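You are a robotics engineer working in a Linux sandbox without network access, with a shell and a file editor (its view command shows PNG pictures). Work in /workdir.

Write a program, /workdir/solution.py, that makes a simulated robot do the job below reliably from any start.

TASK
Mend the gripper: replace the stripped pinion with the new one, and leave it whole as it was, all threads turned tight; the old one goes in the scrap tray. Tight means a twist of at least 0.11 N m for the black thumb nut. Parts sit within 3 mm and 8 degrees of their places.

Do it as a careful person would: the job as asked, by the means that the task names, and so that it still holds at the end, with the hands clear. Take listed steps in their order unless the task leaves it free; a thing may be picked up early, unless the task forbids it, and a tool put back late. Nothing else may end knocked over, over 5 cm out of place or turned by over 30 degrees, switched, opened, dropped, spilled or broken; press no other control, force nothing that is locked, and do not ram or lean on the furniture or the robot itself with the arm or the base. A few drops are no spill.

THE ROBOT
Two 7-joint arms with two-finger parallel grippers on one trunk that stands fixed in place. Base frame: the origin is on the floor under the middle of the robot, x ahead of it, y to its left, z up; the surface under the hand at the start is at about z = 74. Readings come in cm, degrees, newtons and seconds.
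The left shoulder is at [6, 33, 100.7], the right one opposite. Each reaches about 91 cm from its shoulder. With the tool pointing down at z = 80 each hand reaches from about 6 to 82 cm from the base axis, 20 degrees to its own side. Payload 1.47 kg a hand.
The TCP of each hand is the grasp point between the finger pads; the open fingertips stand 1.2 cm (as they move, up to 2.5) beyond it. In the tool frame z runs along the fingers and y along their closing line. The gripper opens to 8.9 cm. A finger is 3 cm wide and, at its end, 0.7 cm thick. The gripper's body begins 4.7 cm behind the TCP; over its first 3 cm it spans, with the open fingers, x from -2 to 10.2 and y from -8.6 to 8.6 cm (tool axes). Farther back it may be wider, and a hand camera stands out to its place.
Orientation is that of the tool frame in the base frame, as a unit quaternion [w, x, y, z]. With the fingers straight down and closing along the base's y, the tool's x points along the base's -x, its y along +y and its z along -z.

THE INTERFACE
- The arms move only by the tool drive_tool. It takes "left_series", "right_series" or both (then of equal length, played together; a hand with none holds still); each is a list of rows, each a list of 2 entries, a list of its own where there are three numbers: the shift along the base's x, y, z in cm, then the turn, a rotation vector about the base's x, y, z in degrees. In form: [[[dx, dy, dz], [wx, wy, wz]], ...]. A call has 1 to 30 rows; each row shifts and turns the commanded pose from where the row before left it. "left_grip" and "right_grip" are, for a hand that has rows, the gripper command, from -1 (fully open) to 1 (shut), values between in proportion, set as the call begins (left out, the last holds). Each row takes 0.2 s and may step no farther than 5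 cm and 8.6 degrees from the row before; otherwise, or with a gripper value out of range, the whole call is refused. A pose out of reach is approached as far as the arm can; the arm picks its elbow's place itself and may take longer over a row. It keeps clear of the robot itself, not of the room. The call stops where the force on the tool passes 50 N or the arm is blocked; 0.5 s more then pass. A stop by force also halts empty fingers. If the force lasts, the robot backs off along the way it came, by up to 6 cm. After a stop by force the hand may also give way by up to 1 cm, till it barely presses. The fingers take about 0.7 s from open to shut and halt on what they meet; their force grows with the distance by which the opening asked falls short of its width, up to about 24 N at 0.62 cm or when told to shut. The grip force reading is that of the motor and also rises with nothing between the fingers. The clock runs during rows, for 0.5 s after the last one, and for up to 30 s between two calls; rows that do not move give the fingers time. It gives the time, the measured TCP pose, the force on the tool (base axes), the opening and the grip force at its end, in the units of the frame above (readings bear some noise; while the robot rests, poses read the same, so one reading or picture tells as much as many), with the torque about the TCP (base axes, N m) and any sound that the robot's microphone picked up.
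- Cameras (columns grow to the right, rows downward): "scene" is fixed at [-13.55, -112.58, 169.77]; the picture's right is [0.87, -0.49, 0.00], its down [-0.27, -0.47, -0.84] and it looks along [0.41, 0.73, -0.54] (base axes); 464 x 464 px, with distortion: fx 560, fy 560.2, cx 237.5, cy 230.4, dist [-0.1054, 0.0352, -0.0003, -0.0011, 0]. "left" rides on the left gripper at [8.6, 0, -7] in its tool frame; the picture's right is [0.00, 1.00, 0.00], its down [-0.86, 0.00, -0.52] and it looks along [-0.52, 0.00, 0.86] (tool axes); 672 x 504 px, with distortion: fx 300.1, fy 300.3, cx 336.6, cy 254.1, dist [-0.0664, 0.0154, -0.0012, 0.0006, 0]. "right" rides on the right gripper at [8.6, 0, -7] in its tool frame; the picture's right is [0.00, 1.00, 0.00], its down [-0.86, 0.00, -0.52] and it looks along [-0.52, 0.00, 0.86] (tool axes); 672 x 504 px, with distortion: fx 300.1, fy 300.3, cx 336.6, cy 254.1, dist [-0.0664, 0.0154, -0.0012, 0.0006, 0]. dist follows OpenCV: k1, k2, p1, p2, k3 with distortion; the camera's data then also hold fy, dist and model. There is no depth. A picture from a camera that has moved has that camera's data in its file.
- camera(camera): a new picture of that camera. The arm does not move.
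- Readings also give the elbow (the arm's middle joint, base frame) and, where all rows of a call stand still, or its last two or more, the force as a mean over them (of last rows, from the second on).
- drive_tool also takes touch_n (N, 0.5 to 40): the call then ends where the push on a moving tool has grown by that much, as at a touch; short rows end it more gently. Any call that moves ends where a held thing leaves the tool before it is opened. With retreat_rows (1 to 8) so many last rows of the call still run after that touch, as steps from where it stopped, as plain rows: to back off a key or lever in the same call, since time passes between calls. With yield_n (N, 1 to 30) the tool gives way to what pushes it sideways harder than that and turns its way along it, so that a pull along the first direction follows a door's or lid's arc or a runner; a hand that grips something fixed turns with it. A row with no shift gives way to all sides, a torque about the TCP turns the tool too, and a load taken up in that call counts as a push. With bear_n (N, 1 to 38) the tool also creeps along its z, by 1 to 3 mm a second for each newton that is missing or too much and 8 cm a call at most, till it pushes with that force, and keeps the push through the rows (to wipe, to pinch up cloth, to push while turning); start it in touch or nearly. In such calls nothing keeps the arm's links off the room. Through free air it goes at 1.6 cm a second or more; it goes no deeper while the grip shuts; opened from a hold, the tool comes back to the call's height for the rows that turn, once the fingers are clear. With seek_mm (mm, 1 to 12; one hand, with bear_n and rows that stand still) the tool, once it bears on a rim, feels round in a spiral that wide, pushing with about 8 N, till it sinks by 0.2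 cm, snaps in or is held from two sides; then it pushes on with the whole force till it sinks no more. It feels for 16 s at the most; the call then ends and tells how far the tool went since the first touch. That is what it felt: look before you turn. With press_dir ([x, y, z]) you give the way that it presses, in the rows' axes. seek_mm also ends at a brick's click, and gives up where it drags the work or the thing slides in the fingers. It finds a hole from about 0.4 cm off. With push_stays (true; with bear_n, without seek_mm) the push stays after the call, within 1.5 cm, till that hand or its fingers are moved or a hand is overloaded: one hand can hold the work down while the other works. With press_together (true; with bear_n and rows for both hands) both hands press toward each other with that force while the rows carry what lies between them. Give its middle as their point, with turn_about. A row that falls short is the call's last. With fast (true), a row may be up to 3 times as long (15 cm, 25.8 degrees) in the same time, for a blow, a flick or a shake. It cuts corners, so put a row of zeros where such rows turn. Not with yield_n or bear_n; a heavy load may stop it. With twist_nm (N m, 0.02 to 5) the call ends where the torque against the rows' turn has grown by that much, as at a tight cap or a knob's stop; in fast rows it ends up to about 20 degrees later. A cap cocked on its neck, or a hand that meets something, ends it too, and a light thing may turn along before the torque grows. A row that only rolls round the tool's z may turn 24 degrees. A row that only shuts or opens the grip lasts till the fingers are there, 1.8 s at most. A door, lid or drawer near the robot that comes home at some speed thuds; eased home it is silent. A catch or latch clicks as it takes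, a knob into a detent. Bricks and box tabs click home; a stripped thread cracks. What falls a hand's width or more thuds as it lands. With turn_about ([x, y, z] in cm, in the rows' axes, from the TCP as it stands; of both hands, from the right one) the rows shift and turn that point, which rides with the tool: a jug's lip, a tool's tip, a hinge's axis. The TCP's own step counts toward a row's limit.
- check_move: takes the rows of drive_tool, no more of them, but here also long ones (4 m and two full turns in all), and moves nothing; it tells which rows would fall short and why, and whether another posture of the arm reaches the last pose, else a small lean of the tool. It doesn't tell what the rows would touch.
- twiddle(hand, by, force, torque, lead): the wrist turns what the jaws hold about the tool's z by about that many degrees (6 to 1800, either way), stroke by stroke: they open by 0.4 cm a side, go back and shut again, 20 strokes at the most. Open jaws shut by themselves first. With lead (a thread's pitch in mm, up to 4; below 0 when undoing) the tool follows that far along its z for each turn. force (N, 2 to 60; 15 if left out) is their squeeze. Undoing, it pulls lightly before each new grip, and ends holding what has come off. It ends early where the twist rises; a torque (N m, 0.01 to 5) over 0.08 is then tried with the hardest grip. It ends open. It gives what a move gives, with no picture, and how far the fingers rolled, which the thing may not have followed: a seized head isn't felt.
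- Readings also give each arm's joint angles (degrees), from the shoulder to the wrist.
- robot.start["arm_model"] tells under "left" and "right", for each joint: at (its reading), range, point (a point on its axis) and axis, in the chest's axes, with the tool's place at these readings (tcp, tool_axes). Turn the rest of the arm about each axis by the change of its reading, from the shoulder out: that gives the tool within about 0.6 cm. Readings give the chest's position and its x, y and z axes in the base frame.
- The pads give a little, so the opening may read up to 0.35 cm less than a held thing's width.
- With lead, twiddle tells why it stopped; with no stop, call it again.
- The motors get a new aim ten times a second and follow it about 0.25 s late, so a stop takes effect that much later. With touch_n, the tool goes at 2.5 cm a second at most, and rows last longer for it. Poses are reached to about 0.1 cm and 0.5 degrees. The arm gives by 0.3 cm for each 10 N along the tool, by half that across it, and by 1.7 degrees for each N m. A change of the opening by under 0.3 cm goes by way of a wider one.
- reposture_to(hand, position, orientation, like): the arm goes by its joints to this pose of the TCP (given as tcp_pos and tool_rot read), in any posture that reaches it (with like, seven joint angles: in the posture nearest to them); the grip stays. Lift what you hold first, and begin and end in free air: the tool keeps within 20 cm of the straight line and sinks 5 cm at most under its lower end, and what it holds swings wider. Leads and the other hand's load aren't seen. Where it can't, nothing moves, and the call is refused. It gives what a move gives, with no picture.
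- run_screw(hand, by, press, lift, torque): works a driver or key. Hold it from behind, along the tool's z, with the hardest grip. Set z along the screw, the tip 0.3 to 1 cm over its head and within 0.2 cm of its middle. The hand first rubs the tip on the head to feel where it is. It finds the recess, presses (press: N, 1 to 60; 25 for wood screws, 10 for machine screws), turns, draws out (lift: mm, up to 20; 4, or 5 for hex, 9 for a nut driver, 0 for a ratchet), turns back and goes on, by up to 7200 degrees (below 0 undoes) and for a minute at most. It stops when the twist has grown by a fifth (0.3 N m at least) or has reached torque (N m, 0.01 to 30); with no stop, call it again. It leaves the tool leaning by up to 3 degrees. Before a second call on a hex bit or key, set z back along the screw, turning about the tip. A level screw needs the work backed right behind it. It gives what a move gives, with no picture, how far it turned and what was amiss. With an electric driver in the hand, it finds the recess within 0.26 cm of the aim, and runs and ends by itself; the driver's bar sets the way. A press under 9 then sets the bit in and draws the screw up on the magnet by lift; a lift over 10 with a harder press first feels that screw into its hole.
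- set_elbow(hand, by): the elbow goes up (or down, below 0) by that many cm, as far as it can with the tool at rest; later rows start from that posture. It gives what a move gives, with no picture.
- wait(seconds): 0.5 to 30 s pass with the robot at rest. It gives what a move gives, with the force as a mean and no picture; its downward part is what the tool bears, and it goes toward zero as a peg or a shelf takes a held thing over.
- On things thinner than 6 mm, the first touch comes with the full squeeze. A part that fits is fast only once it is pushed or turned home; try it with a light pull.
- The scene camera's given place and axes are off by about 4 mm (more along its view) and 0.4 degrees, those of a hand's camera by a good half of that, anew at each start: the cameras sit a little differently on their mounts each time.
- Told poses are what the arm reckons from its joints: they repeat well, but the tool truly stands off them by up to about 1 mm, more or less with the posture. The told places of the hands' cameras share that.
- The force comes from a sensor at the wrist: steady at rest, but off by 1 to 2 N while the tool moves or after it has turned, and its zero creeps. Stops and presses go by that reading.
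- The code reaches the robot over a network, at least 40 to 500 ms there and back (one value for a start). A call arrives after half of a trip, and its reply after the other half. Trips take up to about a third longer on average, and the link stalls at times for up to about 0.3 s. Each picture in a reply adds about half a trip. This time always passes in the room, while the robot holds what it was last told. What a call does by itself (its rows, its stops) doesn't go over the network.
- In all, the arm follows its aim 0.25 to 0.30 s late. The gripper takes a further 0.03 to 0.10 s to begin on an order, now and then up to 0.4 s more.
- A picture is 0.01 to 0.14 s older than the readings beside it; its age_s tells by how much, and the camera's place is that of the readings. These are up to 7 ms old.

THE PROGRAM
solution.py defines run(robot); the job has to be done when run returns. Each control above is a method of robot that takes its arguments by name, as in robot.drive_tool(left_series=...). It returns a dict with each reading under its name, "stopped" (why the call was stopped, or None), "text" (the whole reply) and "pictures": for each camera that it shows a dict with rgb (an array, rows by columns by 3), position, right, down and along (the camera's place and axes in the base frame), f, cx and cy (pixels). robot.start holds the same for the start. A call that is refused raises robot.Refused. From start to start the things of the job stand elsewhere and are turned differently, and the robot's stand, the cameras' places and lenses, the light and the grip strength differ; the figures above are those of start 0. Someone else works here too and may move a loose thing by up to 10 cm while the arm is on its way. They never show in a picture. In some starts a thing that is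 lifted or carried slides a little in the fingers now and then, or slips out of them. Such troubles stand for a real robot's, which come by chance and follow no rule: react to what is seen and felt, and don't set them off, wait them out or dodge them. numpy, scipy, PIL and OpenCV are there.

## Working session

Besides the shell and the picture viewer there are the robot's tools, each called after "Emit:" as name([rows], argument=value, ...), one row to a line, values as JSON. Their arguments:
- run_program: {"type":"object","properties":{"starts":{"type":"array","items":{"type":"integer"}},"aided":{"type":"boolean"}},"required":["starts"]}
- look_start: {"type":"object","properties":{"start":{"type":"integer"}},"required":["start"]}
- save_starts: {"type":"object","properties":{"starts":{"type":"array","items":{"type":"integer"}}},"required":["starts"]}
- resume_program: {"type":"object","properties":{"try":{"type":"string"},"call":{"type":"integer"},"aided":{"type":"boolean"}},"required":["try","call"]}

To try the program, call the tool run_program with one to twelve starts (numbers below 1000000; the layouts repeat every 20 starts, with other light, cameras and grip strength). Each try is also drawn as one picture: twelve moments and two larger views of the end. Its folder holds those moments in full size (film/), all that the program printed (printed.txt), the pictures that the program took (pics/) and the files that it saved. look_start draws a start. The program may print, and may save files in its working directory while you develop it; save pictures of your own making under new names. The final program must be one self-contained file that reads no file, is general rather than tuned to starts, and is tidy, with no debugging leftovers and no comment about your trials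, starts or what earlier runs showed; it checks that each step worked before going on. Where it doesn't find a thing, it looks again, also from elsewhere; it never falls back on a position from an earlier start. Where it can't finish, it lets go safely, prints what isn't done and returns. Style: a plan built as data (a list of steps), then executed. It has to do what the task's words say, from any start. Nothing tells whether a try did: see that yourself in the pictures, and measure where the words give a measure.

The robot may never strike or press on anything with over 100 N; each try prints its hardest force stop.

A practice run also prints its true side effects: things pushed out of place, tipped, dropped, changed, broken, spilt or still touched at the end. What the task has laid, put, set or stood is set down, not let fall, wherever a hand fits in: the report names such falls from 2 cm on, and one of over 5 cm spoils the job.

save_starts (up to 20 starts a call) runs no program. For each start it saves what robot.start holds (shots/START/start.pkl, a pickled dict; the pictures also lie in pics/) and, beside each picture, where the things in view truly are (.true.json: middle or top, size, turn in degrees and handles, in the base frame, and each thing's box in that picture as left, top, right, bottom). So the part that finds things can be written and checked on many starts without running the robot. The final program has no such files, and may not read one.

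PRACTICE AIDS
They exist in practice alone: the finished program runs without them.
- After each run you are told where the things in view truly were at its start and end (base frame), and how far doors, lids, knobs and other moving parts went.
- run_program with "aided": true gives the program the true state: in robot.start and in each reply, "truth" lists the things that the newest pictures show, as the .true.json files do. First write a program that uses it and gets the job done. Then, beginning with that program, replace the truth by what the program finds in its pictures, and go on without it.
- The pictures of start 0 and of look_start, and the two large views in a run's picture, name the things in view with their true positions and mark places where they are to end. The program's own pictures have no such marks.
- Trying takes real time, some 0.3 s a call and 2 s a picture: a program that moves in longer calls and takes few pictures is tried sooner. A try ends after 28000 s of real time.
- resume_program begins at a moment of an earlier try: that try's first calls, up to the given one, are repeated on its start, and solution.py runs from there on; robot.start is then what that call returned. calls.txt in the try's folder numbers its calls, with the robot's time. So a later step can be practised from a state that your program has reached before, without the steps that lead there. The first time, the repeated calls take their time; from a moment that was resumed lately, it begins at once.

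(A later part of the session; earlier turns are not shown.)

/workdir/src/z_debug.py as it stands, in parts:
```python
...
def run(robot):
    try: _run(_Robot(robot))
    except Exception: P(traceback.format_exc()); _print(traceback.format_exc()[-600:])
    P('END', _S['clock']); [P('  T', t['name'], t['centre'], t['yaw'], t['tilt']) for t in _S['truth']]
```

Emit:
run_program(starts=[0,3,4,6,7,10,11,14], aided=true)

```text
start 0: the program ran to its end; ended at 185 s after 84 calls; force stops 0; side effects: wj grip body is still touched; picture: runs/012_start0/film.png
truly, at the start (base frame, cm): new pinion middle [55.7, 26.4, 76.0], turned 147.0 degrees; grey gear cover middle [48.0, 8.0, 80.6], turned -90.0 degrees; white toothed rack middle [46.2, 6.7, 80.2], turned -90.0 degrees; white toothed rack middle [49.8, 9.3, 80.2], turned 90.0 degrees; orange gripper finger middle [47.3, 4.6, 83.7], turned -90.0 degrees; black thumb nut middle [50.3, 3.2, 80.8], turned -90.0 degrees; orange gripper finger middle [48.7, 11.4, 83.7], turned 90.0 degrees; black thumb nut middle [45.7, 12.8, 80.8], turned -90.0 degrees; stripped pinion middle [48.0, 7.9, 80.2], turned -90.0 degrees; scrap tray top [46.5, -14.5, 75.2], turned -90.0 degrees; scrap tray middle [46.5, -14.5, 75.9], turned -90.0 degrees; teal gripper body middle [48.0, 8.0, 77.8], turned -90.0 degrees; grey work mat middle [44.5, 8.0, 74.9], turned -90.0 degrees
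truly, at the end (base frame, cm): new pinion middle [55.7, 26.4, 76.0], turned 147.0 degrees; grey gear cover middle [48.1, 8.1, 80.6], turned -90.0 degrees; white toothed rack middle [46.3, 7.1, 80.2], turned -90.0 degrees; white toothed rack middle [50.1, 9.3, 80.2], turned 90.0 degrees; orange gripper finger middle [36.5, -0.2, 78.2], turned -90.0 degrees; black thumb nut middle [50.4, 3.3, 80.8], turned -90.0 degrees; orange gripper finger middle [37.6, 15.1, 78.2], turned 0.0 degrees; black thumb nut middle [45.8, 12.9, 80.8], turned -90.0 degrees; stripped pinion middle [48.1, 8.0, 80.2], turned -100.0 degrees; scrap tray top [46.5, -14.5, 75.2], turned -90.0 degrees; teal gripper body middle [48.1, 8.1, 77.8], turned -90.0 degrees; grey work mat middle [44.5, 8.0, 74.9], turned -90.0 degrees; scrap tray middle [46.5, -14.5, 75.9], turned -90.0 degrees; gripper leaflet middle [79.7, 2.3, 87.3], turned -95.0 degrees
Traceback (most recent call last):
  File "solution.py", line 1501, in run
    try: _run(_Robot(robot))
         ~~~~^^^^^^^^^^^^^^^
  File "solution.py", line 1396, in run
    if not attempt(mender, *step):
           ~~~~~~~^^^^^^^^^^^^^^^
  File "solution.py", line 1486, in attempt
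    if _S['step'] >= OPT.get('stop', 99): raise SystemError('planned stop')
                                          ^^^^^^^^^^^^^^^^^^^^^^^^^^^^^^^^^
SystemError: planned stop

start 3: the program ran to its end; ended at 184 s after 84 calls; force stops 0; side effects: wj grip body is still touched; picture: runs/012_start3/film.png
truly, at the start (base frame, cm): new pinion middle [49.4, 15.0, 76.0], turned 60.0 degrees; grey gear cover middle [48.0, 3.0, 80.6], turned -90.0 degrees; white toothed rack middle [46.2, 1.7, 80.2], turned -90.0 degrees; white toothed rack middle [49.8, 4.3, 80.2], turned 90.0 degrees; orange gripper finger middle [47.3, -0.4, 83.7], turned -90.0 degrees; black thumb nut middle [50.3, -1.8, 80.8], turned -90.0 degrees; orange gripper finger middle [48.7, 6.4, 83.7], turned 90.0 degrees; black thumb nut middle [45.7, 7.8, 80.8], turned -90.0 degrees; stripped pinion middle [48.0, 2.9, 80.2], turned -90.0 degrees; scrap tray top [46.5, -19.5, 75.2], turned -90.0 degrees; teal gripper body middle [48.0, 3.0, 77.8], turned -90.0 degrees; scrap tray middle [46.5, -19.5, 75.9], turned -90.0 degrees; grey work mat middle [44.5, 3.0, 74.9], turned -90.0 degrees; gripper leaflet middle [74.7, 4.6, 87.3], turned -94.0 degrees
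truly, at the end (base frame, cm): new pinion middle [49.4, 15.0, 76.0], turned 60.0 degrees; grey gear cover middle [47.9, 3.0, 80.6], turned -90.0 degrees; white toothed rack middle [46.1, 1.8, 80.2], turned -90.0 degrees; white toothed rack middle [49.9, 4.2, 80.2], turned 90.0 degrees; orange gripper finger middle [35.8, -4.6, 78.2], turned -90.0 degrees; black thumb nut middle [50.2, -1.8, 80.8], turned -90.0 degrees; orange gripper finger middle [37.7, 10.8, 78.2], turned 90.0 degrees; black thumb nut middle [45.7, 7.8, 80.8], turned -90.0 degrees; stripped pinion middle [47.9, 2.9, 80.2], turned -96.0 degrees; scrap tray top [46.5, -19.5, 75.2], turned -90.0 degrees; teal gripper body middle [48.0, 3.0, 77.8], turned -90.0 degrees; grey work mat middle [44.5, 3.0, 74.9], turned -90.0 degrees; scrap tray middle [46.5, -19.5, 75.9], turned -90.0 degrees; gripper leaflet middle [74.7, 4.6, 87.3], turned -94.0 degrees
Traceback (most recent call last):
  File "solution.py", line 1501, in run
    try: _run(_Robot(robot))
         ~~~~^^^^^^^^^^^^^^^
  File "solution.py", line 1396, in run
    if not attempt(mender, *step):
           ~~~~~~~^^^^^^^^^^^^^^^
  File "solution.py", line 1486, in attempt
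    if _S['step'] >= OPT.get('stop', 99): raise SystemError('planned stop')
                                          ^^^^^^^^^^^^^^^^^^^^^^^^^^^^^^^^^
SystemError: planned stop

start 4: the program ran to its end; ended at 174 s after 84 calls; force stops 0; side effects: wj grip body is still touched; picture: runs/012_start4/film.png
truly, at the start (base frame, cm): new pinion middle [51.4, 23.0, 76.0], turned 118.0 degrees; grey gear cover middle [43.0, 8.0, 80.6], turned -90.0 degrees; orange gripper finger middle [42.3, 4.6, 83.7], turned -90.0 degrees; black thumb nut middle [45.3, 3.2, 80.8], turned -90.0 degrees; orange gripper finger middle [43.7, 11.4, 83.7], turned 90.0 degrees; black thumb nut middle [40.7, 12.8, 80.8], turned -90.0 degrees; stripped pinion middle [43.0, 7.9, 80.2], turned -90.0 degrees; scrap tray top [54.6, 6.9, 75.2], turned 105.0 degrees; teal gripper body middle [43.0, 8.0, 77.8], turned -90.0 degrees; grey work mat middle [39.5, 8.0, 74.9], turned -90.0 degrees; scrap tray middle [54.6, 6.9, 75.9], turned 105.0 degrees
truly, at the end (base frame, cm): new pinion middle [51.4, 23.0, 76.0], turned 118.0 degrees; grey gear cover middle [42.9, 8.0, 80.6], turned -90.0 degrees; white toothed rack middle [41.0, 6.9, 80.2], turned -89.0 degrees; white toothed rack middle [44.8, 9.2, 80.2], turned 90.0 degrees; orange gripper finger middle [31.3, 0.0, 78.2], turned -90.0 degrees; black thumb nut middle [45.2, 3.2, 80.8], turned -90.0 degrees; orange gripper finger middle [32.1, 15.2, 78.2], turned 0.0 degrees; black thumb nut middle [40.6, 12.8, 80.8], turned -90.0 degrees; stripped pinion middle [42.9, 7.9, 80.2], turned -98.0 degrees; scrap tray top [54.6, 6.9, 75.2], turned 105.0 degrees; teal gripper body middle [42.9, 8.0, 77.8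], turned -90.0 degrees; grey work mat middle [39.5, 8.0, 74.9], turned -90.0 degrees; scrap tray middle [54.6, 6.9, 75.9], turned 105.0 degrees; gripper leaflet middle [76.4, 4.5, 87.3], turned -94.0 degrees
Traceback (most recent call last):
  File "solution.py", line 1501, in run
    try: _run(_Robot(robot))
         ~~~~^^^^^^^^^^^^^^^
  File "solution.py", line 1396, in run
    if not attempt(mender, *step):
           ~~~~~~~^^^^^^^^^^^^^^^
  File "solution.py", line 1486, in attempt
    if _S['step'] >= OPT.get('stop', 99): raise SystemError('planned stop')
                                          ^^^^^^^^^^^^^^^^^^^^^^^^^^^^^^^^^
SystemError: planned stop

start 6: the program ran to its end; ended at 189 s after 83 calls; force stops 0; side effects: wj grip body is still touched; picture: runs/012_start6/film.png
truly, at the start (base frame, cm): new pinion middle [55.7, 6.1, 76.0], turned 82.0 degrees; grey gear cover middle [48.0, 8.0, 80.6], turned -90.0 degrees; white toothed rack middle [46.2, 6.7, 80.2], turned -90.0 degrees; white toothed rack middle [49.8, 9.3, 80.2], turned 90.0 degrees; orange gripper finger middle [47.3, 4.6, 83.7], turned -90.0 degrees; black thumb nut middle [50.3, 3.2, 80.8], turned -90.0 degrees; orange gripper finger middle [48.7, 11.4, 83.7], turned 90.0 degrees; black thumb nut middle [45.7, 12.8, 80.8], turned -90.0 degrees; stripped pinion middle [48.0, 7.9, 80.2], turned -90.0 degrees; scrap tray top [50.7, -4.3, 75.2], turned -178.0 degrees; scrap tray middle [50.7, -4.3, 75.9], turned -178.0 degrees; teal gripper body middle [48.0, 8.0, 77.8], turned -90.0 degrees; grey work mat middle [44.5, 8.0, 74.9], turned -90.0 degrees
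truly, at the end (base frame, cm): new pinion middle [55.7, 6.1, 76.0], turned 82.0 degrees; grey gear cover middle [48.2, 8.1, 80.6], turned -90.0 degrees; white toothed rack middle [46.3, 7.0, 80.2], turned -90.0 degrees; white toothed rack middle [50.2, 9.3, 80.2], turned 90.0 degrees; orange gripper finger middle [36.5, 0.0, 78.2], turned -90.0 degrees; black thumb nut middle [50.5, 3.3, 80.8], turned -90.0 degrees; orange gripper finger middle [37.7, 15.2, 78.2], turned 0.0 degrees; black thumb nut middle [45.9, 12.9, 80.8], turned -90.0 degrees; stripped pinion middle [48.2, 8.0, 80.2], turned -97.0 degrees; scrap tray top [50.7, -4.3, 75.2], turned -178.0 degrees; teal gripper body middle [48.2, 8.1, 77.8], turned -90.0 degrees; grey work mat middle [44.5, 8.0, 74.9], turned -90.0 degrees; scrap tray middle [50.7, -4.3, 75.9], turned -178.0 degrees; gripper leaflet middle [81.2, 2.6, 87.3], turned -90.0 degrees
Traceback (most recent call last):
  File "solution.py", line 1501, in run
    try: _run(_Robot(robot))
         ~~~~^^^^^^^^^^^^^^^
  File "solution.py", line 1396, in run
    if not attempt(mender, *step):
           ~~~~~~~^^^^^^^^^^^^^^^
  File "solution.py", line 1486, in attempt
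    if _S['step'] >= OPT.get('stop', 99): raise SystemError('planned stop')
                                          ^^^^^^^^^^^^^^^^^^^^^^^^^^^^^^^^^
SystemError: planned stop

start 7: the program ran to its end; ended at 174 s after 84 calls; force stops 0; side effects: wj grip body is still touched; picture: runs/012_start7/film.png
truly, at the start (base frame, cm): new pinion middle [50.5, 8.1, 76.0], turned -146.0 degrees; grey gear cover middle [58.0, 3.0, 80.6], turned -90.0 degrees; white toothed rack middle [56.2, 1.7, 80.2], turned -90.0 degrees; orange gripper finger middle [57.3, -0.4, 83.7], turned -90.0 degrees; black thumb nut middle [60.3, -1.8, 80.8], turned -90.0 degrees; orange gripper finger middle [58.7, 6.4, 83.7], turned 90.0 degrees; black thumb nut middle [55.7, 7.8, 80.8], turned -90.0 degrees; stripped pinion middle [58.0, 2.9, 80.2], turned -90.0 degrees; scrap tray top [68.6, -4.2, 75.2], turned 89.0 degrees; teal gripper body middle [58.0, 3.0, 77.8], turned -90.0 degrees; grey work mat middle [54.5, 3.0, 74.9], turned -90.0 degrees; scrap tray middle [68.6, -4.2, 75.9], turned 89.0 degrees
truly, at the end (base frame, cm): new pinion middle [50.5, 8.1, 76.0], turned -146.0 degrees; grey gear cover middle [58.2, 3.0, 80.6], turned -90.0 degrees; white toothed rack middle [56.3, 1.8, 80.2], turned -90.0 degrees; white toothed rack middle [60.1, 4.1, 80.2], turned 90.0 degrees; orange gripper finger middle [46.4, -4.7, 78.2], turned -90.0 degrees; black thumb nut middle [60.5, -1.8, 80.8], turned -90.0 degrees; orange gripper finger middle [43.0, 9.7, 78.2], turned 0.0 degrees; black thumb nut middle [55.9, 7.8, 80.8], turned -90.0 degrees; stripped pinion middle [58.2, 2.8, 80.2], turned -97.0 degrees; scrap tray top [68.6, -4.2, 75.2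], turned 89.0 degrees; teal gripper body middle [58.2, 3.0, 77.8], turned -90.0 degrees; grey work mat middle [54.5, 3.0, 74.9], turned -90.0 degrees; scrap tray middle [68.6, -4.2, 75.9], turned 89.0 degrees; gripper leaflet middle [89.0, -1.0, 87.3], turned -81.0 degrees
Traceback (most recent call last):
  File "solution.py", line 1501, in run
    try: _run(_Robot(robot))
         ~~~~^^^^^^^^^^^^^^^
  File "solution.py", line 1396, in run
    if not attempt(mender, *step):
           ~~~~~~~^^^^^^^^^^^^^^^
  File "solution.py", line 1486, in attempt
    if _S['step'] >= OPT.get('stop', 99): raise SystemError('planned stop')
                                          ^^^^^^^^^^^^^^^^^^^^^^^^^^^^^^^^^
SystemError: planned stop

start 10: the program ran to its end; ended at 169 s after 84 calls; force stops 0; side effects: wj grip body is still touched; picture: runs/012_start10/film.png
truly, at the start (base frame, cm): new pinion middle [46.0, -5.5, 76.0], turned 75.0 degrees; grey gear cover middle [53.0, -2.0, 80.6], turned -90.0 degrees; white toothed rack middle [51.2, -3.3, 80.2], turned -90.0 degrees; orange gripper finger middle [52.3, -5.4, 83.7], turned -90.0 degrees; black thumb nut middle [55.3, -6.8, 80.8], turned -90.0 degrees; orange gripper finger middle [53.7, 1.4, 83.7], turned 90.0 degrees; black thumb nut middle [50.7, 2.8, 80.8], turned -90.0 degrees; stripped pinion middle [53.0, -2.1, 80.2], turned -90.0 degrees; scrap tray top [51.5, -24.5, 75.2], turned -90.0 degrees; teal gripper body middle [53.0, -2.0, 77.8], turned -90.0 degrees; grey work mat middle [49.5, -2.0, 74.9], turned -90.0 degrees; scrap tray middle [51.5, -24.5, 75.9], turned -90.0 degrees; gripper leaflet middle [78.9, -6.6, 87.3], turned -89.0 degrees
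truly, at the end (base frame, cm): new pinion middle [46.0, -5.5, 76.0], turned 75.0 degrees; grey gear cover middle [53.0, -2.0, 80.6], turned -90.0 degrees; white toothed rack middle [51.1, -3.0, 80.2], turned -90.0 degrees; white toothed rack middle [54.9, -1.0, 80.2], turned 90.0 degrees; orange gripper finger middle [39.3, -10.9, 78.2], turned -90.0 degrees; black thumb nut middle [55.3, -6.8, 80.8], turned -90.0 degrees; orange gripper finger middle [43.0, 6.1, 78.2], turned 90.0 degrees; black thumb nut middle [50.7, 2.8, 80.8], turned -90.0 degrees; stripped pinion middle [52.9, -2.1, 80.2], turned -103.0 degrees; scrap tray top [51.5, -24.5, 75.2], turned -90.0 degrees; teal gripper body middle [53.0, -2.0, 77.8], turned -90.0 degrees; grey work mat middle [49.5, -2.0, 74.9], turned -90.0 degrees; scrap tray middle [51.5, -24.5, 75.9], turned -90.0 degrees; gripper leaflet middle [78.9, -6.6, 87.3], turned -89.0 degrees
Traceback (most recent call last):
  File "solution.py", line 1501, in run
    try: _run(_Robot(robot))
         ~~~~^^^^^^^^^^^^^^^
  File "solution.py", line 1396, in run
    if not attempt(mender, *step):
           ~~~~~~~^^^^^^^^^^^^^^^
  File "solution.py", line 1486, in attempt
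    if _S['step'] >= OPT.get('stop', 99): raise SystemError('planned stop')
                                          ^^^^^^^^^^^^^^^^^^^^^^^^^^^^^^^^^
SystemError: planned stop

start 11: the program ran to its end; ended at 199 s after 94 calls; force stops 0; side effects: wj grip body is still touched; picture: runs/012_start11/film.png
truly, at the start (base frame, cm): new pinion middle [50.5, 3.4, 76.0], turned 32.0 degrees; grey gear cover middle [43.0, 3.0, 80.6], turned -90.0 degrees; white toothed rack middle [41.2, 1.7, 80.2], turned -90.0 degrees; orange gripper finger middle [42.3, -0.4, 83.7], turned -90.0 degrees; black thumb nut middle [45.3, -1.8, 80.8], turned -90.0 degrees; orange gripper finger middle [43.7, 6.4, 83.7], turned 90.0 degrees; black thumb nut middle [40.7, 7.8, 80.8], turned -90.0 degrees; stripped pinion middle [43.0, 2.9, 80.2], turned -90.0 degrees; scrap tray top [31.0, 9.8, 75.2], turned -92.0 degrees; teal gripper body middle [43.0, 3.0, 77.8], turned -90.0 degrees; scrap tray middle [31.0, 9.8, 75.9], turned -92.0 degrees; grey work mat middle [39.5, 3.0, 74.9], turned -90.0 degrees; gripper leaflet middle [74.6, 1.9, 87.3], turned -71.0 degrees
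truly, at the end (base frame, cm): new pinion middle [50.5, 3.4, 76.0], turned 32.0 degrees; grey gear cover middle [43.1, 2.9, 80.7], turned -90.0 degrees; white toothed rack middle [41.2, 1.8, 80.3], turned -90.0 degrees; white toothed rack middle [45.0, 4.0, 80.3], turned 90.0 degrees; orange gripper finger middle [31.1, -4.6, 78.2], turned -90.0 degrees; black thumb nut middle [45.4, -1.9, 81.0], turned -90.0 degrees; orange gripper finger middle [33.2, 21.5, 78.2], turned 90.0 degrees; black thumb nut middle [40.8, 7.7, 80.8], turned -90.0 degrees; stripped pinion middle [43.1, 2.8, 80.3], turned -98.0 degrees; scrap tray top [31.0, 9.8, 75.2], turned -92.0 degrees; teal gripper body middle [43.1, 2.9, 78.0], turned -90.0 degrees; grey work mat middle [39.5, 3.0, 74.9], turned -90.0 degrees; scrap tray middle [31.0, 9.8, 75.9], turned -92.0 degrees; gripper leaflet middle [74.6, 1.9, 87.3], turned -71.0 degrees
Traceback (most recent call last):
  File "solution.py", line 1501, in run
    try: _run(_Robot(robot))
         ~~~~^^^^^^^^^^^^^^^
  File "solution.py", line 1396, in run
    if not attempt(mender, *step):
           ~~~~~~~^^^^^^^^^^^^^^^
  File "solution.py", line 1486, in attempt
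    if _S['step'] >= OPT.get('stop', 99): raise SystemError('planned stop')
                                          ^^^^^^^^^^^^^^^^^^^^^^^^^^^^^^^^^
SystemError: planned stop

start 14: the program ran to its end; ended at 182 s after 83 calls; force stops 0; side effects: wj grip body is still touched; picture: runs/012_start14/film.png
truly, at the start (base frame, cm): new pinion middle [47.1, 34.1, 76.0], turned 76.0 degrees; grey gear cover middle [43.0, 13.0, 80.6], turned -90.0 degrees; white toothed rack middle [41.1, 11.7, 80.2], turned -90.0 degrees; white toothed rack middle [44.8, 14.3, 80.2], turned 90.0 degrees; orange gripper finger middle [42.3, 9.6, 83.7], turned -90.0 degrees; black thumb nut middle [45.3, 8.2, 80.8], turned -90.0 degrees; orange gripper finger middle [43.7, 16.4, 83.7], turned 90.0 degrees; black thumb nut middle [40.7, 17.8, 80.8], turned -90.0 degrees; stripped pinion middle [43.0, 12.9, 80.2], turned -90.0 degrees; scrap tray top [41.5, -9.5, 75.2], turned -90.0 degrees; scrap tray middle [41.5, -9.5, 75.9], turned -90.0 degrees; teal gripper body middle [43.0, 13.0, 77.8], turned -90.0 degrees; gripper leaflet middle [76.5, 5.3, 87.3], turned -76.0 degrees; grey work mat middle [39.5, 13.0, 74.9], turned -90.0 degrees
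truly, at the end (base frame, cm): new pinion middle [47.1, 34.1, 76.0], turned 76.0 degrees; grey gear cover middle [42.9, 13.3, 80.6], turned -90.0 degrees; white toothed rack middle [41.0, 12.1, 80.2], turned -89.0 degrees; white toothed rack middle [44.8, 14.5, 80.2], turned 90.0 degrees; orange gripper finger middle [31.2, 5.2, 78.2], turned -90.0 degrees; black thumb nut middle [45.2, 8.5, 80.8], turned -90.0 degrees; orange gripper finger middle [32.3, 19.6, 78.2], turned 0.0 degrees; black thumb nut middle [40.6, 18.1, 80.8], turned -90.0 degrees; stripped pinion middle [42.9, 13.2, 80.2], turned -97.0 degrees; scrap tray top [41.5, -9.5, 75.2], turned -90.0 degrees; teal gripper body middle [42.9, 13.3, 77.8], turned -90.0 degrees; grey work mat middle [39.5, 13.0, 74.9], turned -90.0 degrees; scrap tray middle [41.5, -9.5, 75.9], turned -90.0 degrees; gripper leaflet middle [76.5, 5.3, 87.3], turned -76.0 degrees
Traceback (most recent call last):
  File "solution.py", line 1501, in run
    try: _run(_Robot(robot))
         ~~~~^^^^^^^^^^^^^^^
  File "solution.py", line 1396, in run
    if not attempt(mender, *step):
           ~~~~~~~^^^^^^^^^^^^^^^
  File "solution.py", line 1486, in attempt
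    if _S['step'] >= OPT.get('stop', 99): raise SystemError('planned stop')
                                          ^^^^^^^^^^^^^^^^^^^^^^^^^^^^^^^^^
SystemError: planned stop
```

```bash
cd /workdir; sed -i 's/_print(traceback.format_exc()\[-600:\])/_print(traceback.format_exc().splitlines()[-1])/' src/z_debug.py; cut -c1-230 runs/012_start11/log.txt | head -150
```

```text
=== STEP 0 find the gripper call 0 t 0.0
=== STEP 1 calibrate the right camera call 0 t 0.0
#1 7.6 l n30 d[-6.28, 21.01, 0.0, -0.08, -0.05, 240.23] {} -> [35.89, 39.89, 108.06] [-120.2, -0.1, 0.2] F [0.3, -1.8, -1.4] Tz -0.01 g 8.88 0.1 j7 50.7 
#2 9.1 l n4 d[0.0, 0.0, -8.22, 0.0, -0.0, 0.0] {} -> [35.93, 39.88, 99.82] [-120.3, -0.1, 0.1] F [0.0, -2.0, -0.9] Tz 0.0 g 8.88 0.1 j7 50.5 
#3 12.4 r n13 d[4.99, 13.63, -18.35, -0.0, -0.0, -0.79] {} -> [42.61, 2.57, 90.43] [-0.9, 0.0, 0.0] F [0.2, 0.0, -0.1] Tz 0.0 g 8.88 0.1 j7 -137.0 
#4 camera right
#5 14.5 r n4 d[0.0, 0.0, 0.0, 0.0, -0.0, -90.0] {} -> [42.58, 2.6, 90.48] [-91.0, 0.0, 0.2] F [-0.1, 0.0, 0.0] Tz -0.01 g 8.88 0.1 j7 -48.8 
#6 camera right
#7 16.4 r n4 d[0.0, 0.0, 0.0, -0.0, -0.0, -90.0] {} -> [42.63, 2.62, 90.48] [179.1, -0.0, -0.1] F [-0.1, 0.0, 0.0] Tz 0.0 g 8.88 0.2 j7 38.7 
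#8 camera right
#9 18.3 r n4 d[0.0, 0.0, 0.0, -0.0, -0.0, -90.0] {} -> [42.61, 2.61, 90.5] [88.9, 0.2, 0.2] F [-0.2, 0.1, 0.1] Tz 0.0 g 8.88 0.1 j7 125.8 
#10 camera right
#11 21.2 r n4 d[-1.61, -7.69, -1.67, 0.0, -0.0, 0.97] {} -> [40.97, -5.06, 88.82] [90.2, 0.1, 0.1] F [0.0, 0.2, 0.2] Tz 0.0 g 8.88 0.1 j7 126.6 
#12 camera right
    identify scrap tray True [30.63  9.82 74.32 -2.6  -0.61 -0.04] err [-0.38  0.02 -0.48] true yaw -92.0 tilt 0 sup [0.71, 0.9] 2.4s
    identify new pinion True [50.53  3.25 74.69 -0.49  0.04  0.04] err [ 0.03 -0.15 -0.11] true yaw 32.0 tilt 0 sup [0.79, 0.96] 2.7s
#13 33.1 r n8 d[-7.99, -5.81, -8.01, 0.03, -0.03, -0.14] {} -> [33.0, -10.85, 80.76] [90.2, 0.2, 0.2] F [0.0, -0.2, 0.3] Tz -0.01 g 8.88 0.0 j7 136.9 
#14 34.6 r n1 d[0.0, 0.0, 0.0, 0.0, 0.0, 0.0] {'right_grip': 0.6} -> [33.0, -10.85, 80.77] [90.2, 0.1, 0.1] F [0.0, -0.1, 0.2] Tz 0.0 g 1.76 0.0 j7 136.9 
#15 36.8 r n7 d[0.0, -0.02, -2.88, 0.06, -0.06, -0.06] {'touch_n': 4} -> [32.97, -10.93, 77.91] [89.8, -0.2, -0.1] F [0.1, 0.2, 0.0] Tz 0.0 g 1.76 0.0 j7 129.5 
#16 39.1 r n22 d[0.0, 0.0, -2.1, -0.0, 0.0, 0.0] {'touch_n': 2} -> [33.02, -10.89, 77.34] [89.8, -0.2, -0.1] F [-0.2, 0.4, 0.2] Tz 0.0 g 1.76 0.0 j7 127.0 stopped in row 8 (right hand): TOUCH
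#17 40.5 r n3 d[0.0, 0.0, 3.5, -0.0, 0.0, 0.0] {} -> [32.97, -10.85, 80.88] [89.8, -0.2, -0.2] F [-0.1, 0.4, 0.0] Tz 0.0 g 1.76 0.0 j7 137.6 
=== STEP 2 calibrate the left camera call 17 t 40.5
#18 45.3 r n17 d[3.01, -29.12, 18.95, -0.12, 0.07, 30.06] {} -> [35.94, -40.07, 99.76] [120.2, -0.1, 0.1] F [-0.1, 0.3, 0.2] Tz 0.0 g 1.76 0.2 j7 91.2 
#19 49.2 l n16 d[7.01, -37.05, -9.3, 0.03, 0.03, 35.95] {} -> [42.97, 2.77, 90.6] [-84.4, -0.0, 0.2] F [0.3, -1.2, -0.5] Tz 0.01 g 8.88 0.0 j7 138.4 
#20 camera left
#21 51.4 l n4 d[0.0, 0.0, 0.0, 0.1, 0.01, -90.0] {} -> [42.97, 2.77, 90.56] [-174.6, 0.2, -0.1] F [-0.1, -1.9, -1.2] Tz 0.0 g 8.88 0.1 j7 49.0 
#22 camera left
#23 53.4 l n4 d[0.0, 0.0, 0.0, 0.1, 0.01, -90.0] {} -> [42.99, 2.79, 90.56] [95.3, -0.1, 0.1] F [0.0, -1.4, -0.9] Tz 0.0 g 8.88 0.0 j7 -40.4 
#24 camera left
#25 55.3 l n4 d[0.0, 0.0, 0.0, 0.1, 0.01, -90.0] {} -> [42.99, 2.83, 90.57] [5.2, 0.0, 0.0] F [0.0, -0.2, -0.2] Tz 0.01 g 8.88 0.1 j7 -128.1 
#26 camera left
#27 63.3 l n30 d[-1.67, 7.83, -1.63, -0.02, -0.01, 247.45] {} -> [41.18, 10.56, 89.01] [-106.9, 0.0, 0.2] F [0.3, -1.6, -0.9] Tz 0.0 g 8.88 0.0 j7 100.5 
#28 64.6 l n3 d[-0.11, 0.52, -0.11, 0.0, -0.0, 16.5] {} -> [41.02, 11.14, 88.91] [-90.6, -0.2, 0.3] F [0.3, -1.7, -1.1] Tz 0.01 g 8.88 0.1 j7 115.2 
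#29 camera left
    identify scrap tray True [31.1  10.06 74.62 -2.53 -0.14 -0.04] err [ 0.09  0.26 -0.18] true yaw -92.0 tilt 0 sup [0.61, 0.68] 2.3s
    identify new pinion False [50.53  3.25 74.69 -0.49  0.04  0.04] err [ 0.03 -0.15 -0.11] true yaw 32.0 tilt 0 sup [0.42, 0.57] 2.6s
#30 76.5 l n9 d[-6.33, 9.43, -8.04, 0.06, 0.13, 0.44] {} -> [34.68, 20.48, 80.92] [-89.7, -0.1, -0.1] F [0.5, -1.7, -0.8] Tz 0.0 g 8.88 0.1 j7 99.3 
#31 78.1 l n1 d[0.0, 0.0, 0.0, 0.0, 0.0, 0.0] {'left_grip': 0.6} -> [34.68, 20.48, 80.92] [-89.7, -0.1, -0.1] F [0.4, -1.7, -0.7] Tz 0.01 g 1.76 0.1 j7 99.3 
#32 80.2 l n7 d[0.05, 0.05, -2.94, 0.03, -0.03, -0.13] {'touch_n': 4} -> [34.81, 20.57, 77.99] [-89.8, -0.1, -0.1] F [-0.3, -0.2, 0.0] Tz 0.01 g 1.76 0.0 j7 103.6 
#33 82.6 l n22 d[0.0, 0.0, -2.1, -0.0, 0.0, -0.0] {'touch_n': 2} -> [34.75, 20.59, 77.32] [-89.8, -0.1, -0.1] F [0.1, 0.3, 0.7] Tz -0.01 g 1.76 0.0 j7 105.3 stopped in row 8 (left hand): TOUCH
#34 84.1 l n3 d[0.0, 0.0, 3.5, -0.0, 0.0, -0.0] {} -> [34.79, 20.64, 80.83] [-90.2, -0.1, 0.1] F [-0.1, 0.5, -0.3] Tz -0.03 g 1.76 0.1 j7 98.7 
=== STEP 3 find the tray and the new pinion call 34 t 84.1
#35 87.8 l n12 d[15.74, -17.36, 9.97, 0.03, 0.04, 11.32] {} -> [50.59, 3.24, 90.72] [-78.7, 0.1, -0.1] F [0.2, 1.0, 0.0] Tz -0.01 g 1.76 0.0 j7 148.6 
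#36 89.3 l n1 d[0.0, 0.0, 0.0, 0.0, 0.0, 0.0] {'left_grip': -1.0} -> [50.57, 3.26, 90.73] [-78.7, -0.0, 0.2] F [0.0, 0.6, -0.1] Tz -0.01 g 8.88 0.0 j7 148.5 
#37 camera left
#38 91.2 l n4 d[0.0, 0.0, 0.0, -0.06, 0.05, -90.0] {} -> [50.55, 3.27, 90.76] [-168.7, 0.2, 0.0] F [0.1, 0.0, -0.1] Tz -0.01 g 8.88 0.1 j7 66.9 
#39 camera left
#40 93.1 l n4 d[0.0, 0.0, 0.0, -0.06, 0.05, -90.0] {} -> [50.51, 3.27, 90.76] [101.1, 0.0, -0.2] F [-0.4, 0.3, -0.1] Tz -0.01 g 8.88 0.1 j7 -14.2 
#41 camera left
#42 95.0 l n4 d[0.0, 0.0, 0.0, -0.06, 0.05, -90.0] {} -> [50.58, 3.27, 90.72] [10.9, 0.0, -0.2] F [0.1, 1.5, 0.3] Tz -0.02 g 8.88 0.1 j7 -98.3 
#43 camera left
    identify new pinion True [50.6   3.41 74.71 -0.37 -0.01  0.07] err [ 0.1   0.   -0.09] true yaw 32.0 tilt 0 sup [0.82, 0.91] 1.7s
=== STEP 4 pull off the left finger call 43 t 95.0
#44 103.8 l n30 d[-13.52, 34.13, 9.03, 0.02, -0.01, 212.4] {} -> [37.0, 37.27, 99.86] [-136.2, 0.2, 0.2] F [0.2, -0.1, -0.2] Tz -0.01 g 8.88 0.1 j7 67.0 
#45 105.2 l n3 d[-1.04, 2.63, 0.0, -0.0, 0.0, 16.34] {} -> [35.97, 39.93, 99.79] [-120.3, 0.1, 0.1] F [0.2, -0.1, -0.1] Tz -0.02 g 8.88 0.1 j7 77.9 
#46 109.1 r n16 d[7.19, 35.08, -9.0, -0.03, -0.03, -30.07] {} -> [43.12, -4.95, 90.75] [90.2, 0.0, 0.0] F [-0.2, 0.1, -0.1] Tz 0.0 g 1.76 0.2 j7 122.0 
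#47 110.7 r n1 d[0.0, 0.0, 0.0, 0.0, 0.0, 0.0] {'right_grip': -1.0} -> [43.11, -4.95, 90.73] [90.2, 0.0, 0.0] F [-0.1, 0.1, -0.1] Tz 0.0 g 8.88 0.1 j7 122.0 
#48 camera right
    sight gripper body True [42.98  2.91 74.8  -0.09 -0.03 -0.04] err [-0.02 -0.09  0.03] true yaw -90.0 tilt 0 sup [0.87] 0.1s
#49 112.8 r n5 d[-0.18, 1.07, -5.58, 33.0, -0.01, -0.15] {} -> [42.96, -3.87, 85.13] [90.0, -33.2, 0.2] F [0.1, 0.2, -0.2] Tz 0.01 g 8.88 0.0 j7 68.1 
#50 116.2 r n13 d[0.01, 3.11, -4.77, -0.08, -0.05, -0.08] {'touch_n': 5} -> [42.97, -0.71, 80.27] [89.9, -33.0, -0.1] F [0.1, -0.1, 0.1] Tz 0.0 g 8.88 0.1 j7 59.7 
#51 118.0 r n1 d[0.0, 0.0, 0.0, 0.0, 0.0, 0.0] {'right_grip': 1.0} -> [42.96, -0.76, 80.3] [89.7, -33.0, -0.1] F [1.0, -1.7, 0.0] Tz -0.01 g 6.99 21.4 j7 59.9 
#52 119.1 r n2 d[0.0, 0.0, -0.2, 0.0, -0.0, 0.0] {'touch_n': 15} -> [42.95, -0.74, 80.3] [89.9, -33.0, -0.1] F [1.2, -0.3, 2.3] Tz -0.06 g 6.99 22.3 j7 59.7 
#53 122.9 l n15 d[6.94, -33.66, -9.36, -0.03, 0.03, 30.19] {} -> [42.87, 6.27, 90.44] [-89.8, -0.1, -0.1] F [0.0, 0.1, -0.2] Tz -0.01 g 8.88 0.1 j7 124.9 
#54 124.7 l n1 d[0.0, 0.0, 0.0, 0.0, 0.0, 0.0] {'left_grip': 0.1} -> [42.84, 6.24, 90.48] [-89.8, -0.1, -0.1] F [0.2, -0.2, 0.1] Tz -0.01 g 3.99 0.0 j7 125.0 
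#55 camera left
    sight gripper body True [43.07  3.07 74.77 -0.2  -0.01  0.09] err [ 0.07  0.07 -0.01] true yaw -90.0 tilt 0 sup [0.93] 0.1s
    sight left finger True [-0.04  0.05 -0.03 -0.29 -3.47  0.19] err [ 0.11  0.1  -0.02] true yaw 90.0 tilt 3 sup [0.83] 0.1s
#56 126.3 l n2 d[0.13, 0.22, -0.06, 0.03, -0.03, -0.62] {} -> [42.95, 6.45, 90.38] [-90.4, -0.1, -0.1] F [-0.3, 0.3, 0.6] Tz -0.02 g 3.99 0.0 j7 124.2 
#57 130.1 l n15 d[0.04, 0.03, -5.5, 0.03, -0.03, -0.04] {'touch_n': 4} -> [42.99, 6.37, 84.9] [-90.4, -0.1, -0.1] F [0.2, 0.3, 0.0] Tz -0.01 g 3.99 0.2 j7 120.8 
#58 131.4 l n1 d[0.0, 0.0, 0.0, 0.0, 0.0, 0.0] {'left_grip': 1.0} -> [43.01, 6.47, 84.92] [-90.4, -0.1, -0.1] F [-0.6, 0.3, 0.2] Tz 0.0 g 1.81 22.1 j7 120.7 
#59 camera left
    hold left finger [ 0.09 -0.02 -4.68 90.13  0.04  0.37] err [ 0.04  0.11 -0.06] true yaw 89.0 tilt 0 sup [0.67] 0.1s
#60 135.5 l n15 d[0.0, 0.0, 1.6, 0.0, -0.0, 0.0] {'touch_n': 25} -> [42.96, 6.46, 86.5] [-90.3, 0.0, 0.2] F [-0.4, 0.0, -0.3] Tz -0.01 g 1.81 22.1 j7 122.2 heard: pop
#61 139.2 l n14 d[-10.92, 15.1, -3.5, -0.37, -0.04, 0.5] {} -> [32.05, 21.64, 83.01] [-90.0, -0.3, 0.2] F [-0.1, 0.2, -0.3] Tz 0.0 g 1.81 21.7 j7 129.9 
#62 camera left
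    sight_load left finger [ 0.09 -0.02 -4.68 90.13  0.04  0.37] now 0.67 err [ 0.05  0.04 -0.08] true yaw 90.0 tilt 1 sup [0.72] 0.2s
#63 141.1 l n2 d[0.03, -0.01, 0.0, -0.02, 0.05, -0.0] {} -> [32.11, 21.58, 82.99] [-90.0, -0.2, 0.2] F [0.1, -0.1, -0.1] Tz -0.01 g 1.81 21.6 j7 129.9 
#64 143.2 l n7 d[0.0, 0.02, -2.82, -0.05, 0.08, -0.0] {'touch_n': 4} -> [32.13, 21.57, 80.11] [-90.0, -0.3, 0.2] F [-0.1, 0.2, -0.4] Tz 0.0 g 1.81 22.0 j7 129.2 
#65 146.0 l n17 d[0.0, 0.0, -1.5, 0.0, 0.0, 0.0] {'touch_n': 2} -> [32.18, 21.54, 79.44] [-90.0, -0.2, 0.2] F [-0.4, 0.2, 0.6] Tz -0.01 g 1.81 22.0 j7 128.9 stopped in row 10 (left hand): TOUCH
#66 147.3 l n1 d[0.0, 0.0, 0.0, 0.0, 0.0, 0.0] {'left_grip': 0.1} -> [32.18, 21.55, 79.44] [-90.0, -0.4, 0.1] F [0.2, 0.1, -0.2] Tz 0.01 g 3.99 0.1 j7 128.5 
#67 149.1 l n5 d[0.0, 0.0, 5.5, -0.0, -0.0, 0.0] {} -> [32.16, 21.55, 84.96] [-89.9, -0.4, 0.1] F [0.2, -0.3, -0.1] Tz -0.01 g 3.99 0.0 j7 131.0 
#68 camera left
    sight left finger True [32.3  21.57 74.79 -0.02 -0.04  0.06] err [ 0.08  0.07 -0.01] true yaw 90.0 tilt 0 sup [0.82] 0.1s
=== STEP 5 pull off the right finger call 68 t 149.1
#69 150.7 r n1 d[0.0, 0.0, 0.0, 0.0, 0.0, 0.0] {'right_grip': -1.0} -> [42.92, -0.69, 80.28] [89.8, -33.1, -0.2] F [-0.1, 0.2, -0.2] Tz -0.01 g 8.88 0.0 j7 59.6 
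#70 152.5 r n5 d[-0.04, -4.37, 6.7, 0.0, -0.0, 0.0] {} -> [42.87, -5.0, 86.9] [89.8, -33.1, -0.2] F [-0.1, 0.2, -0.3] Tz -0.01 g 8.88 0.0 j7 73.4 
#71 156.6 r n17 d[-6.91, -34.92, 12.89, -31.59, -8.35, 30.15] {} -> [36.0, -39.98, 99.85] [119.9, -0.2, -0.1] F [-0.1, 0.0, 0.0] Tz -0.01 g 8.88 0.2 j7 77.9 
#72 159.2 l n9 d[10.96, -10.52, 5.82, 0.38, 0.06, -0.23] {} -> [43.12, 11.05, 90.77] [-89.9, -0.2, -0.0] F [0.2, -0.1, -0.2] Tz 0.0 g 3.99 0.0 j7 122.8 
#73 160.6 l n1 d[0.0, 0.0, 0.0, 0.0, 0.0, 0.0] {'left_grip': -1.0} -> [43.1, 11.08, 90.76] [-90.4, -0.3, 0.0] F [-0.2, -0.1, 0.1] Tz 0.0 g 8.84 0.1 j7 122.3 
#74 camera left
    sight gripper body True [43.02  3.16 74.77 -0.19 -0.    0.12] err [ 0.12  0.05 -0.01] true yaw -90.0 tilt 0 sup [0.81] 0.1s
#75 162.8 l n5 d[-0.07, -1.12, -5.61, -32.94, 0.08, -0.1] {} -> [42.97, 9.96, 85.2] [-90.1, -33.1, -0.2] F [0.1, 0.2, 0.5] Tz 0.0 g 8.84 0.1 j7 66.5 
#76 166.2 l n13 d[0.02, -3.12, -4.81, 0.04, -0.07, 0.01] {'touch_n': 5} -> [43.0, 6.8, 80.34] [-90.1, -33.0, -0.3] F [0.3, 0.1, 0.0] Tz -0.02 g 8.84 0.1 j7 55.7 
#77 167.9 l n1 d[0.0, 0.0, 0.0, 0.0, 0.0, 0.0] {'left_grip': 1.0} -> [43.01, 6.86, 80.36] [-90.1, -32.9, -0.2] F [0.9, -0.7, 0.1] Tz -0.01 g 6.99 22.0 j7 55.6 
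#78 169.0 l n2 d[0.0, 0.0, -0.2, -0.0, 0.0, 0.0] {'touch_n': 15} -> [43.01, 6.86, 80.36] [-90.1, -33.1, -0.2] F [-0.9, 0.6, 3.3] Tz -0.03 g 6.99 21.5 j7 55.5 
#79 173.2 r n17 d[7.06, 39.74, -9.43, -0.1, 0.03, -29.99] {} -> [43.06, -0.18, 90.36] [90.2, 0.1, -0.2] F [-0.1, 0.0, -0.1] Tz -0.01 g 8.88 0.0 j7 128.2 
#80 174.5 r n1 d[0.0, 0.0, 0.0, 0.0, 0.0, 0.0] {'right_grip': 0.1} -> [43.04, -0.19, 90.38] [90.2, 0.1, -0.2] F [0.0, 0.0, 0.0] Tz -0.01 g 3.99 0.1 j7 128.2 
#81 camera right
    sight gripper body True [42.98  3.02 74.8  -0.23  0.01 -0.12] err [-0.02 -0.07  0.03] true yaw -90.0 tilt 0 sup [0.96] 0.1s
    sight right finger True [-0.06  0.02  0.07 -0.25 -3.15  0.1 ] err [-0.06 -0.17  0.11] true yaw -90.0 tilt 3 sup [0.92] 0.0s
#82 176.2 r n2 d[-0.03, -0.17, 0.13, 0.03, 0.1, -0.53] {} -> [43.01, -0.35, 90.6] [89.4, 0.0, 0.0] F [0.0, 0.0, 0.3] Tz 0.0 g 3.99 0.0 j7 128.7 
#83 179.9 r n15 d[0.01, -0.02, -5.54, 0.0, -0.0, 0.06] {'touch_n': 4} -> [43.01, -0.4, 84.93] [89.4, 0.0, 0.0] F [0.0, -0.2, 0.1] Tz 0.01 g 3.99 0.0 j7 126.5 
#84 181.3 r n1 d[0.0, 0.0, 0.0, 0.0, 0.0, 0.0] {'right_grip': 1.0} -> [43.01, -0.4, 84.94] [89.4, 0.0, 0.0] F [-0.1, -0.1, 0.3] Tz 0.0 g 1.81 22.4 j7 126.5 
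#85 camera right
    hold right finger [ 0.1  -0.05 -4.57 90.49  0.14  0.21] err [ 0.  -0.1  0.1] true yaw -90.0 tilt 0 sup [0.75] 0.1s
#86 185.5 r n15 d[0.0, 0.0, 1.6, 0.0, 0.0, 0.0] {'touch_n': 25} -> [43.03, -0.37, 86.49] [89.4, 0.0, 0.0] F [0.1, -0.3, -0.3] Tz 0.0 g 1.81 21.6 j7 127.2 heard: pop
#87 188.6 r n11 d[-10.97, -4.32, -3.75, 0.21, 0.14, 0.49] {} -> [32.06, -4.73, 82.74] [89.9, -0.4, 0.2] F [0.4, -0.1, -0.2] Tz 0.0 g 1.81 22.0 j7 137.6 
#88 camera right
    sight_load right finger [ 0.1  -0.05 -4.76 90.55  0.22  5.39] now 0.79 err [-0.09  0.15 -0.09] true yaw -90.0 tilt 2 sup [0.79] 0.1s
#89 190.4 r n2 d[0.02, -0.43, 0.0, 5.1, 0.08, -0.03] {} -> [32.1, -5.15, 82.78] [89.6, -5.2, 0.0] F [0.2, 0.2, 0.0] Tz 0.01 g 1.81 22.3 j7 132.8 
#90 192.5 r n7 d[-0.01, 0.0, -2.58, 0.08, 0.1, 0.15] {'touch_n': 4} -> [32.06, -5.11, 80.11] [90.0, -5.4, 0.5] F [0.1, 0.0, -0.2] Tz 0.0 g 1.81 22.2 j7 127.9 
#91 195.3 r n17 d[0.0, 0.0, -1.5, 0.0, 0.0, 0.0] {'touch_n': 2} -> [32.07, -5.08, 79.49] [90.0, -5.5, 0.5] F [0.2, 0.0, 0.3] Tz 0.0 g 1.81 21.6 j7 126.8 stopped in row 10 (right hand): TOUCH
#92 196.7 r n1 d[0.0, 0.0, 0.0, 0.0, 0.0, 0.0] {'right_grip': 0.1} -> [32.07, -5.09, 79.49] [90.0, -5.5, 0.5] F [0.1, 0.1, -0.1] Tz 0.0 g 3.99 0.1 j7 126.8 
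#93 198.4 r n5 d[0.0, 0.0, 5.5, 0.0, 0.0, 0.0] {} -> [32.12, -5.12, 85.05] [90.0, -5.5, 0.5] F [0.1, 0.1, -0.2] Tz 0.0 g 3.99 0.0 j7 133.2 
#94 camera right
    sight right finger True [  31.95   -4.68   74.81 -179.56   -0.      0.11] err [-0.12 -0.08  0.02] true yaw -90.0 tilt 0 sup [0.87] 0.2s
Traceback (most recent call last):
  File "solution.py", line 1501, in run
    try: _run(_Robot(robot))
         ~~~~^^^^^^^^^^^^^^^
  File "solution.py", line 1396, in run
    if not attempt(mender, *step):
           ~~~~~~~^^^^^^^^^^^^^^^
  File "solution.py", line 1486, in attempt
    if _S['step'] >= OPT.get('stop', 99): raise SystemError('planned stop')
                                          ^^^^^^^^^^^^^^^^^^^^^^^^^^^^^^^^^
SystemError: planned stop

END 198.4
  T new pinion [50.5, 3.4, 76.0] 32.0 0
  T grey gear cover [43.1, 2.9, 80.7] -90.0 1
  T white toothed rack [41.2, 1.8, 80.4] -90.0 1
  T white toothed rack [45.0, 4.0, 80.3] 90.0 1
  T orange gripper finger [31.1, -4.6, 78.2] -90.0 0
  T black thumb nut [45.4, -1.9, 81.0] -90.0 1
  T orange gripper finger [33.2, 21.5, 78.2] 90.0 0
  T black thumb nut [40.8, 7.7, 80.8] -90.0 1
  T stripped pinion [43.1, 2.8, 80.3] -98.0 1
  T teal gripper body [43.1, 2.9, 78.0] -90.0 1
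  T grey work mat [39.5, 3.0, 74.9] -90.0 0
  T scrap tray [31.0, 9.8, 75.9] -92.0 0
  T gripper leaflet [74.6, 1.9, 87.3] -71.0 0
```

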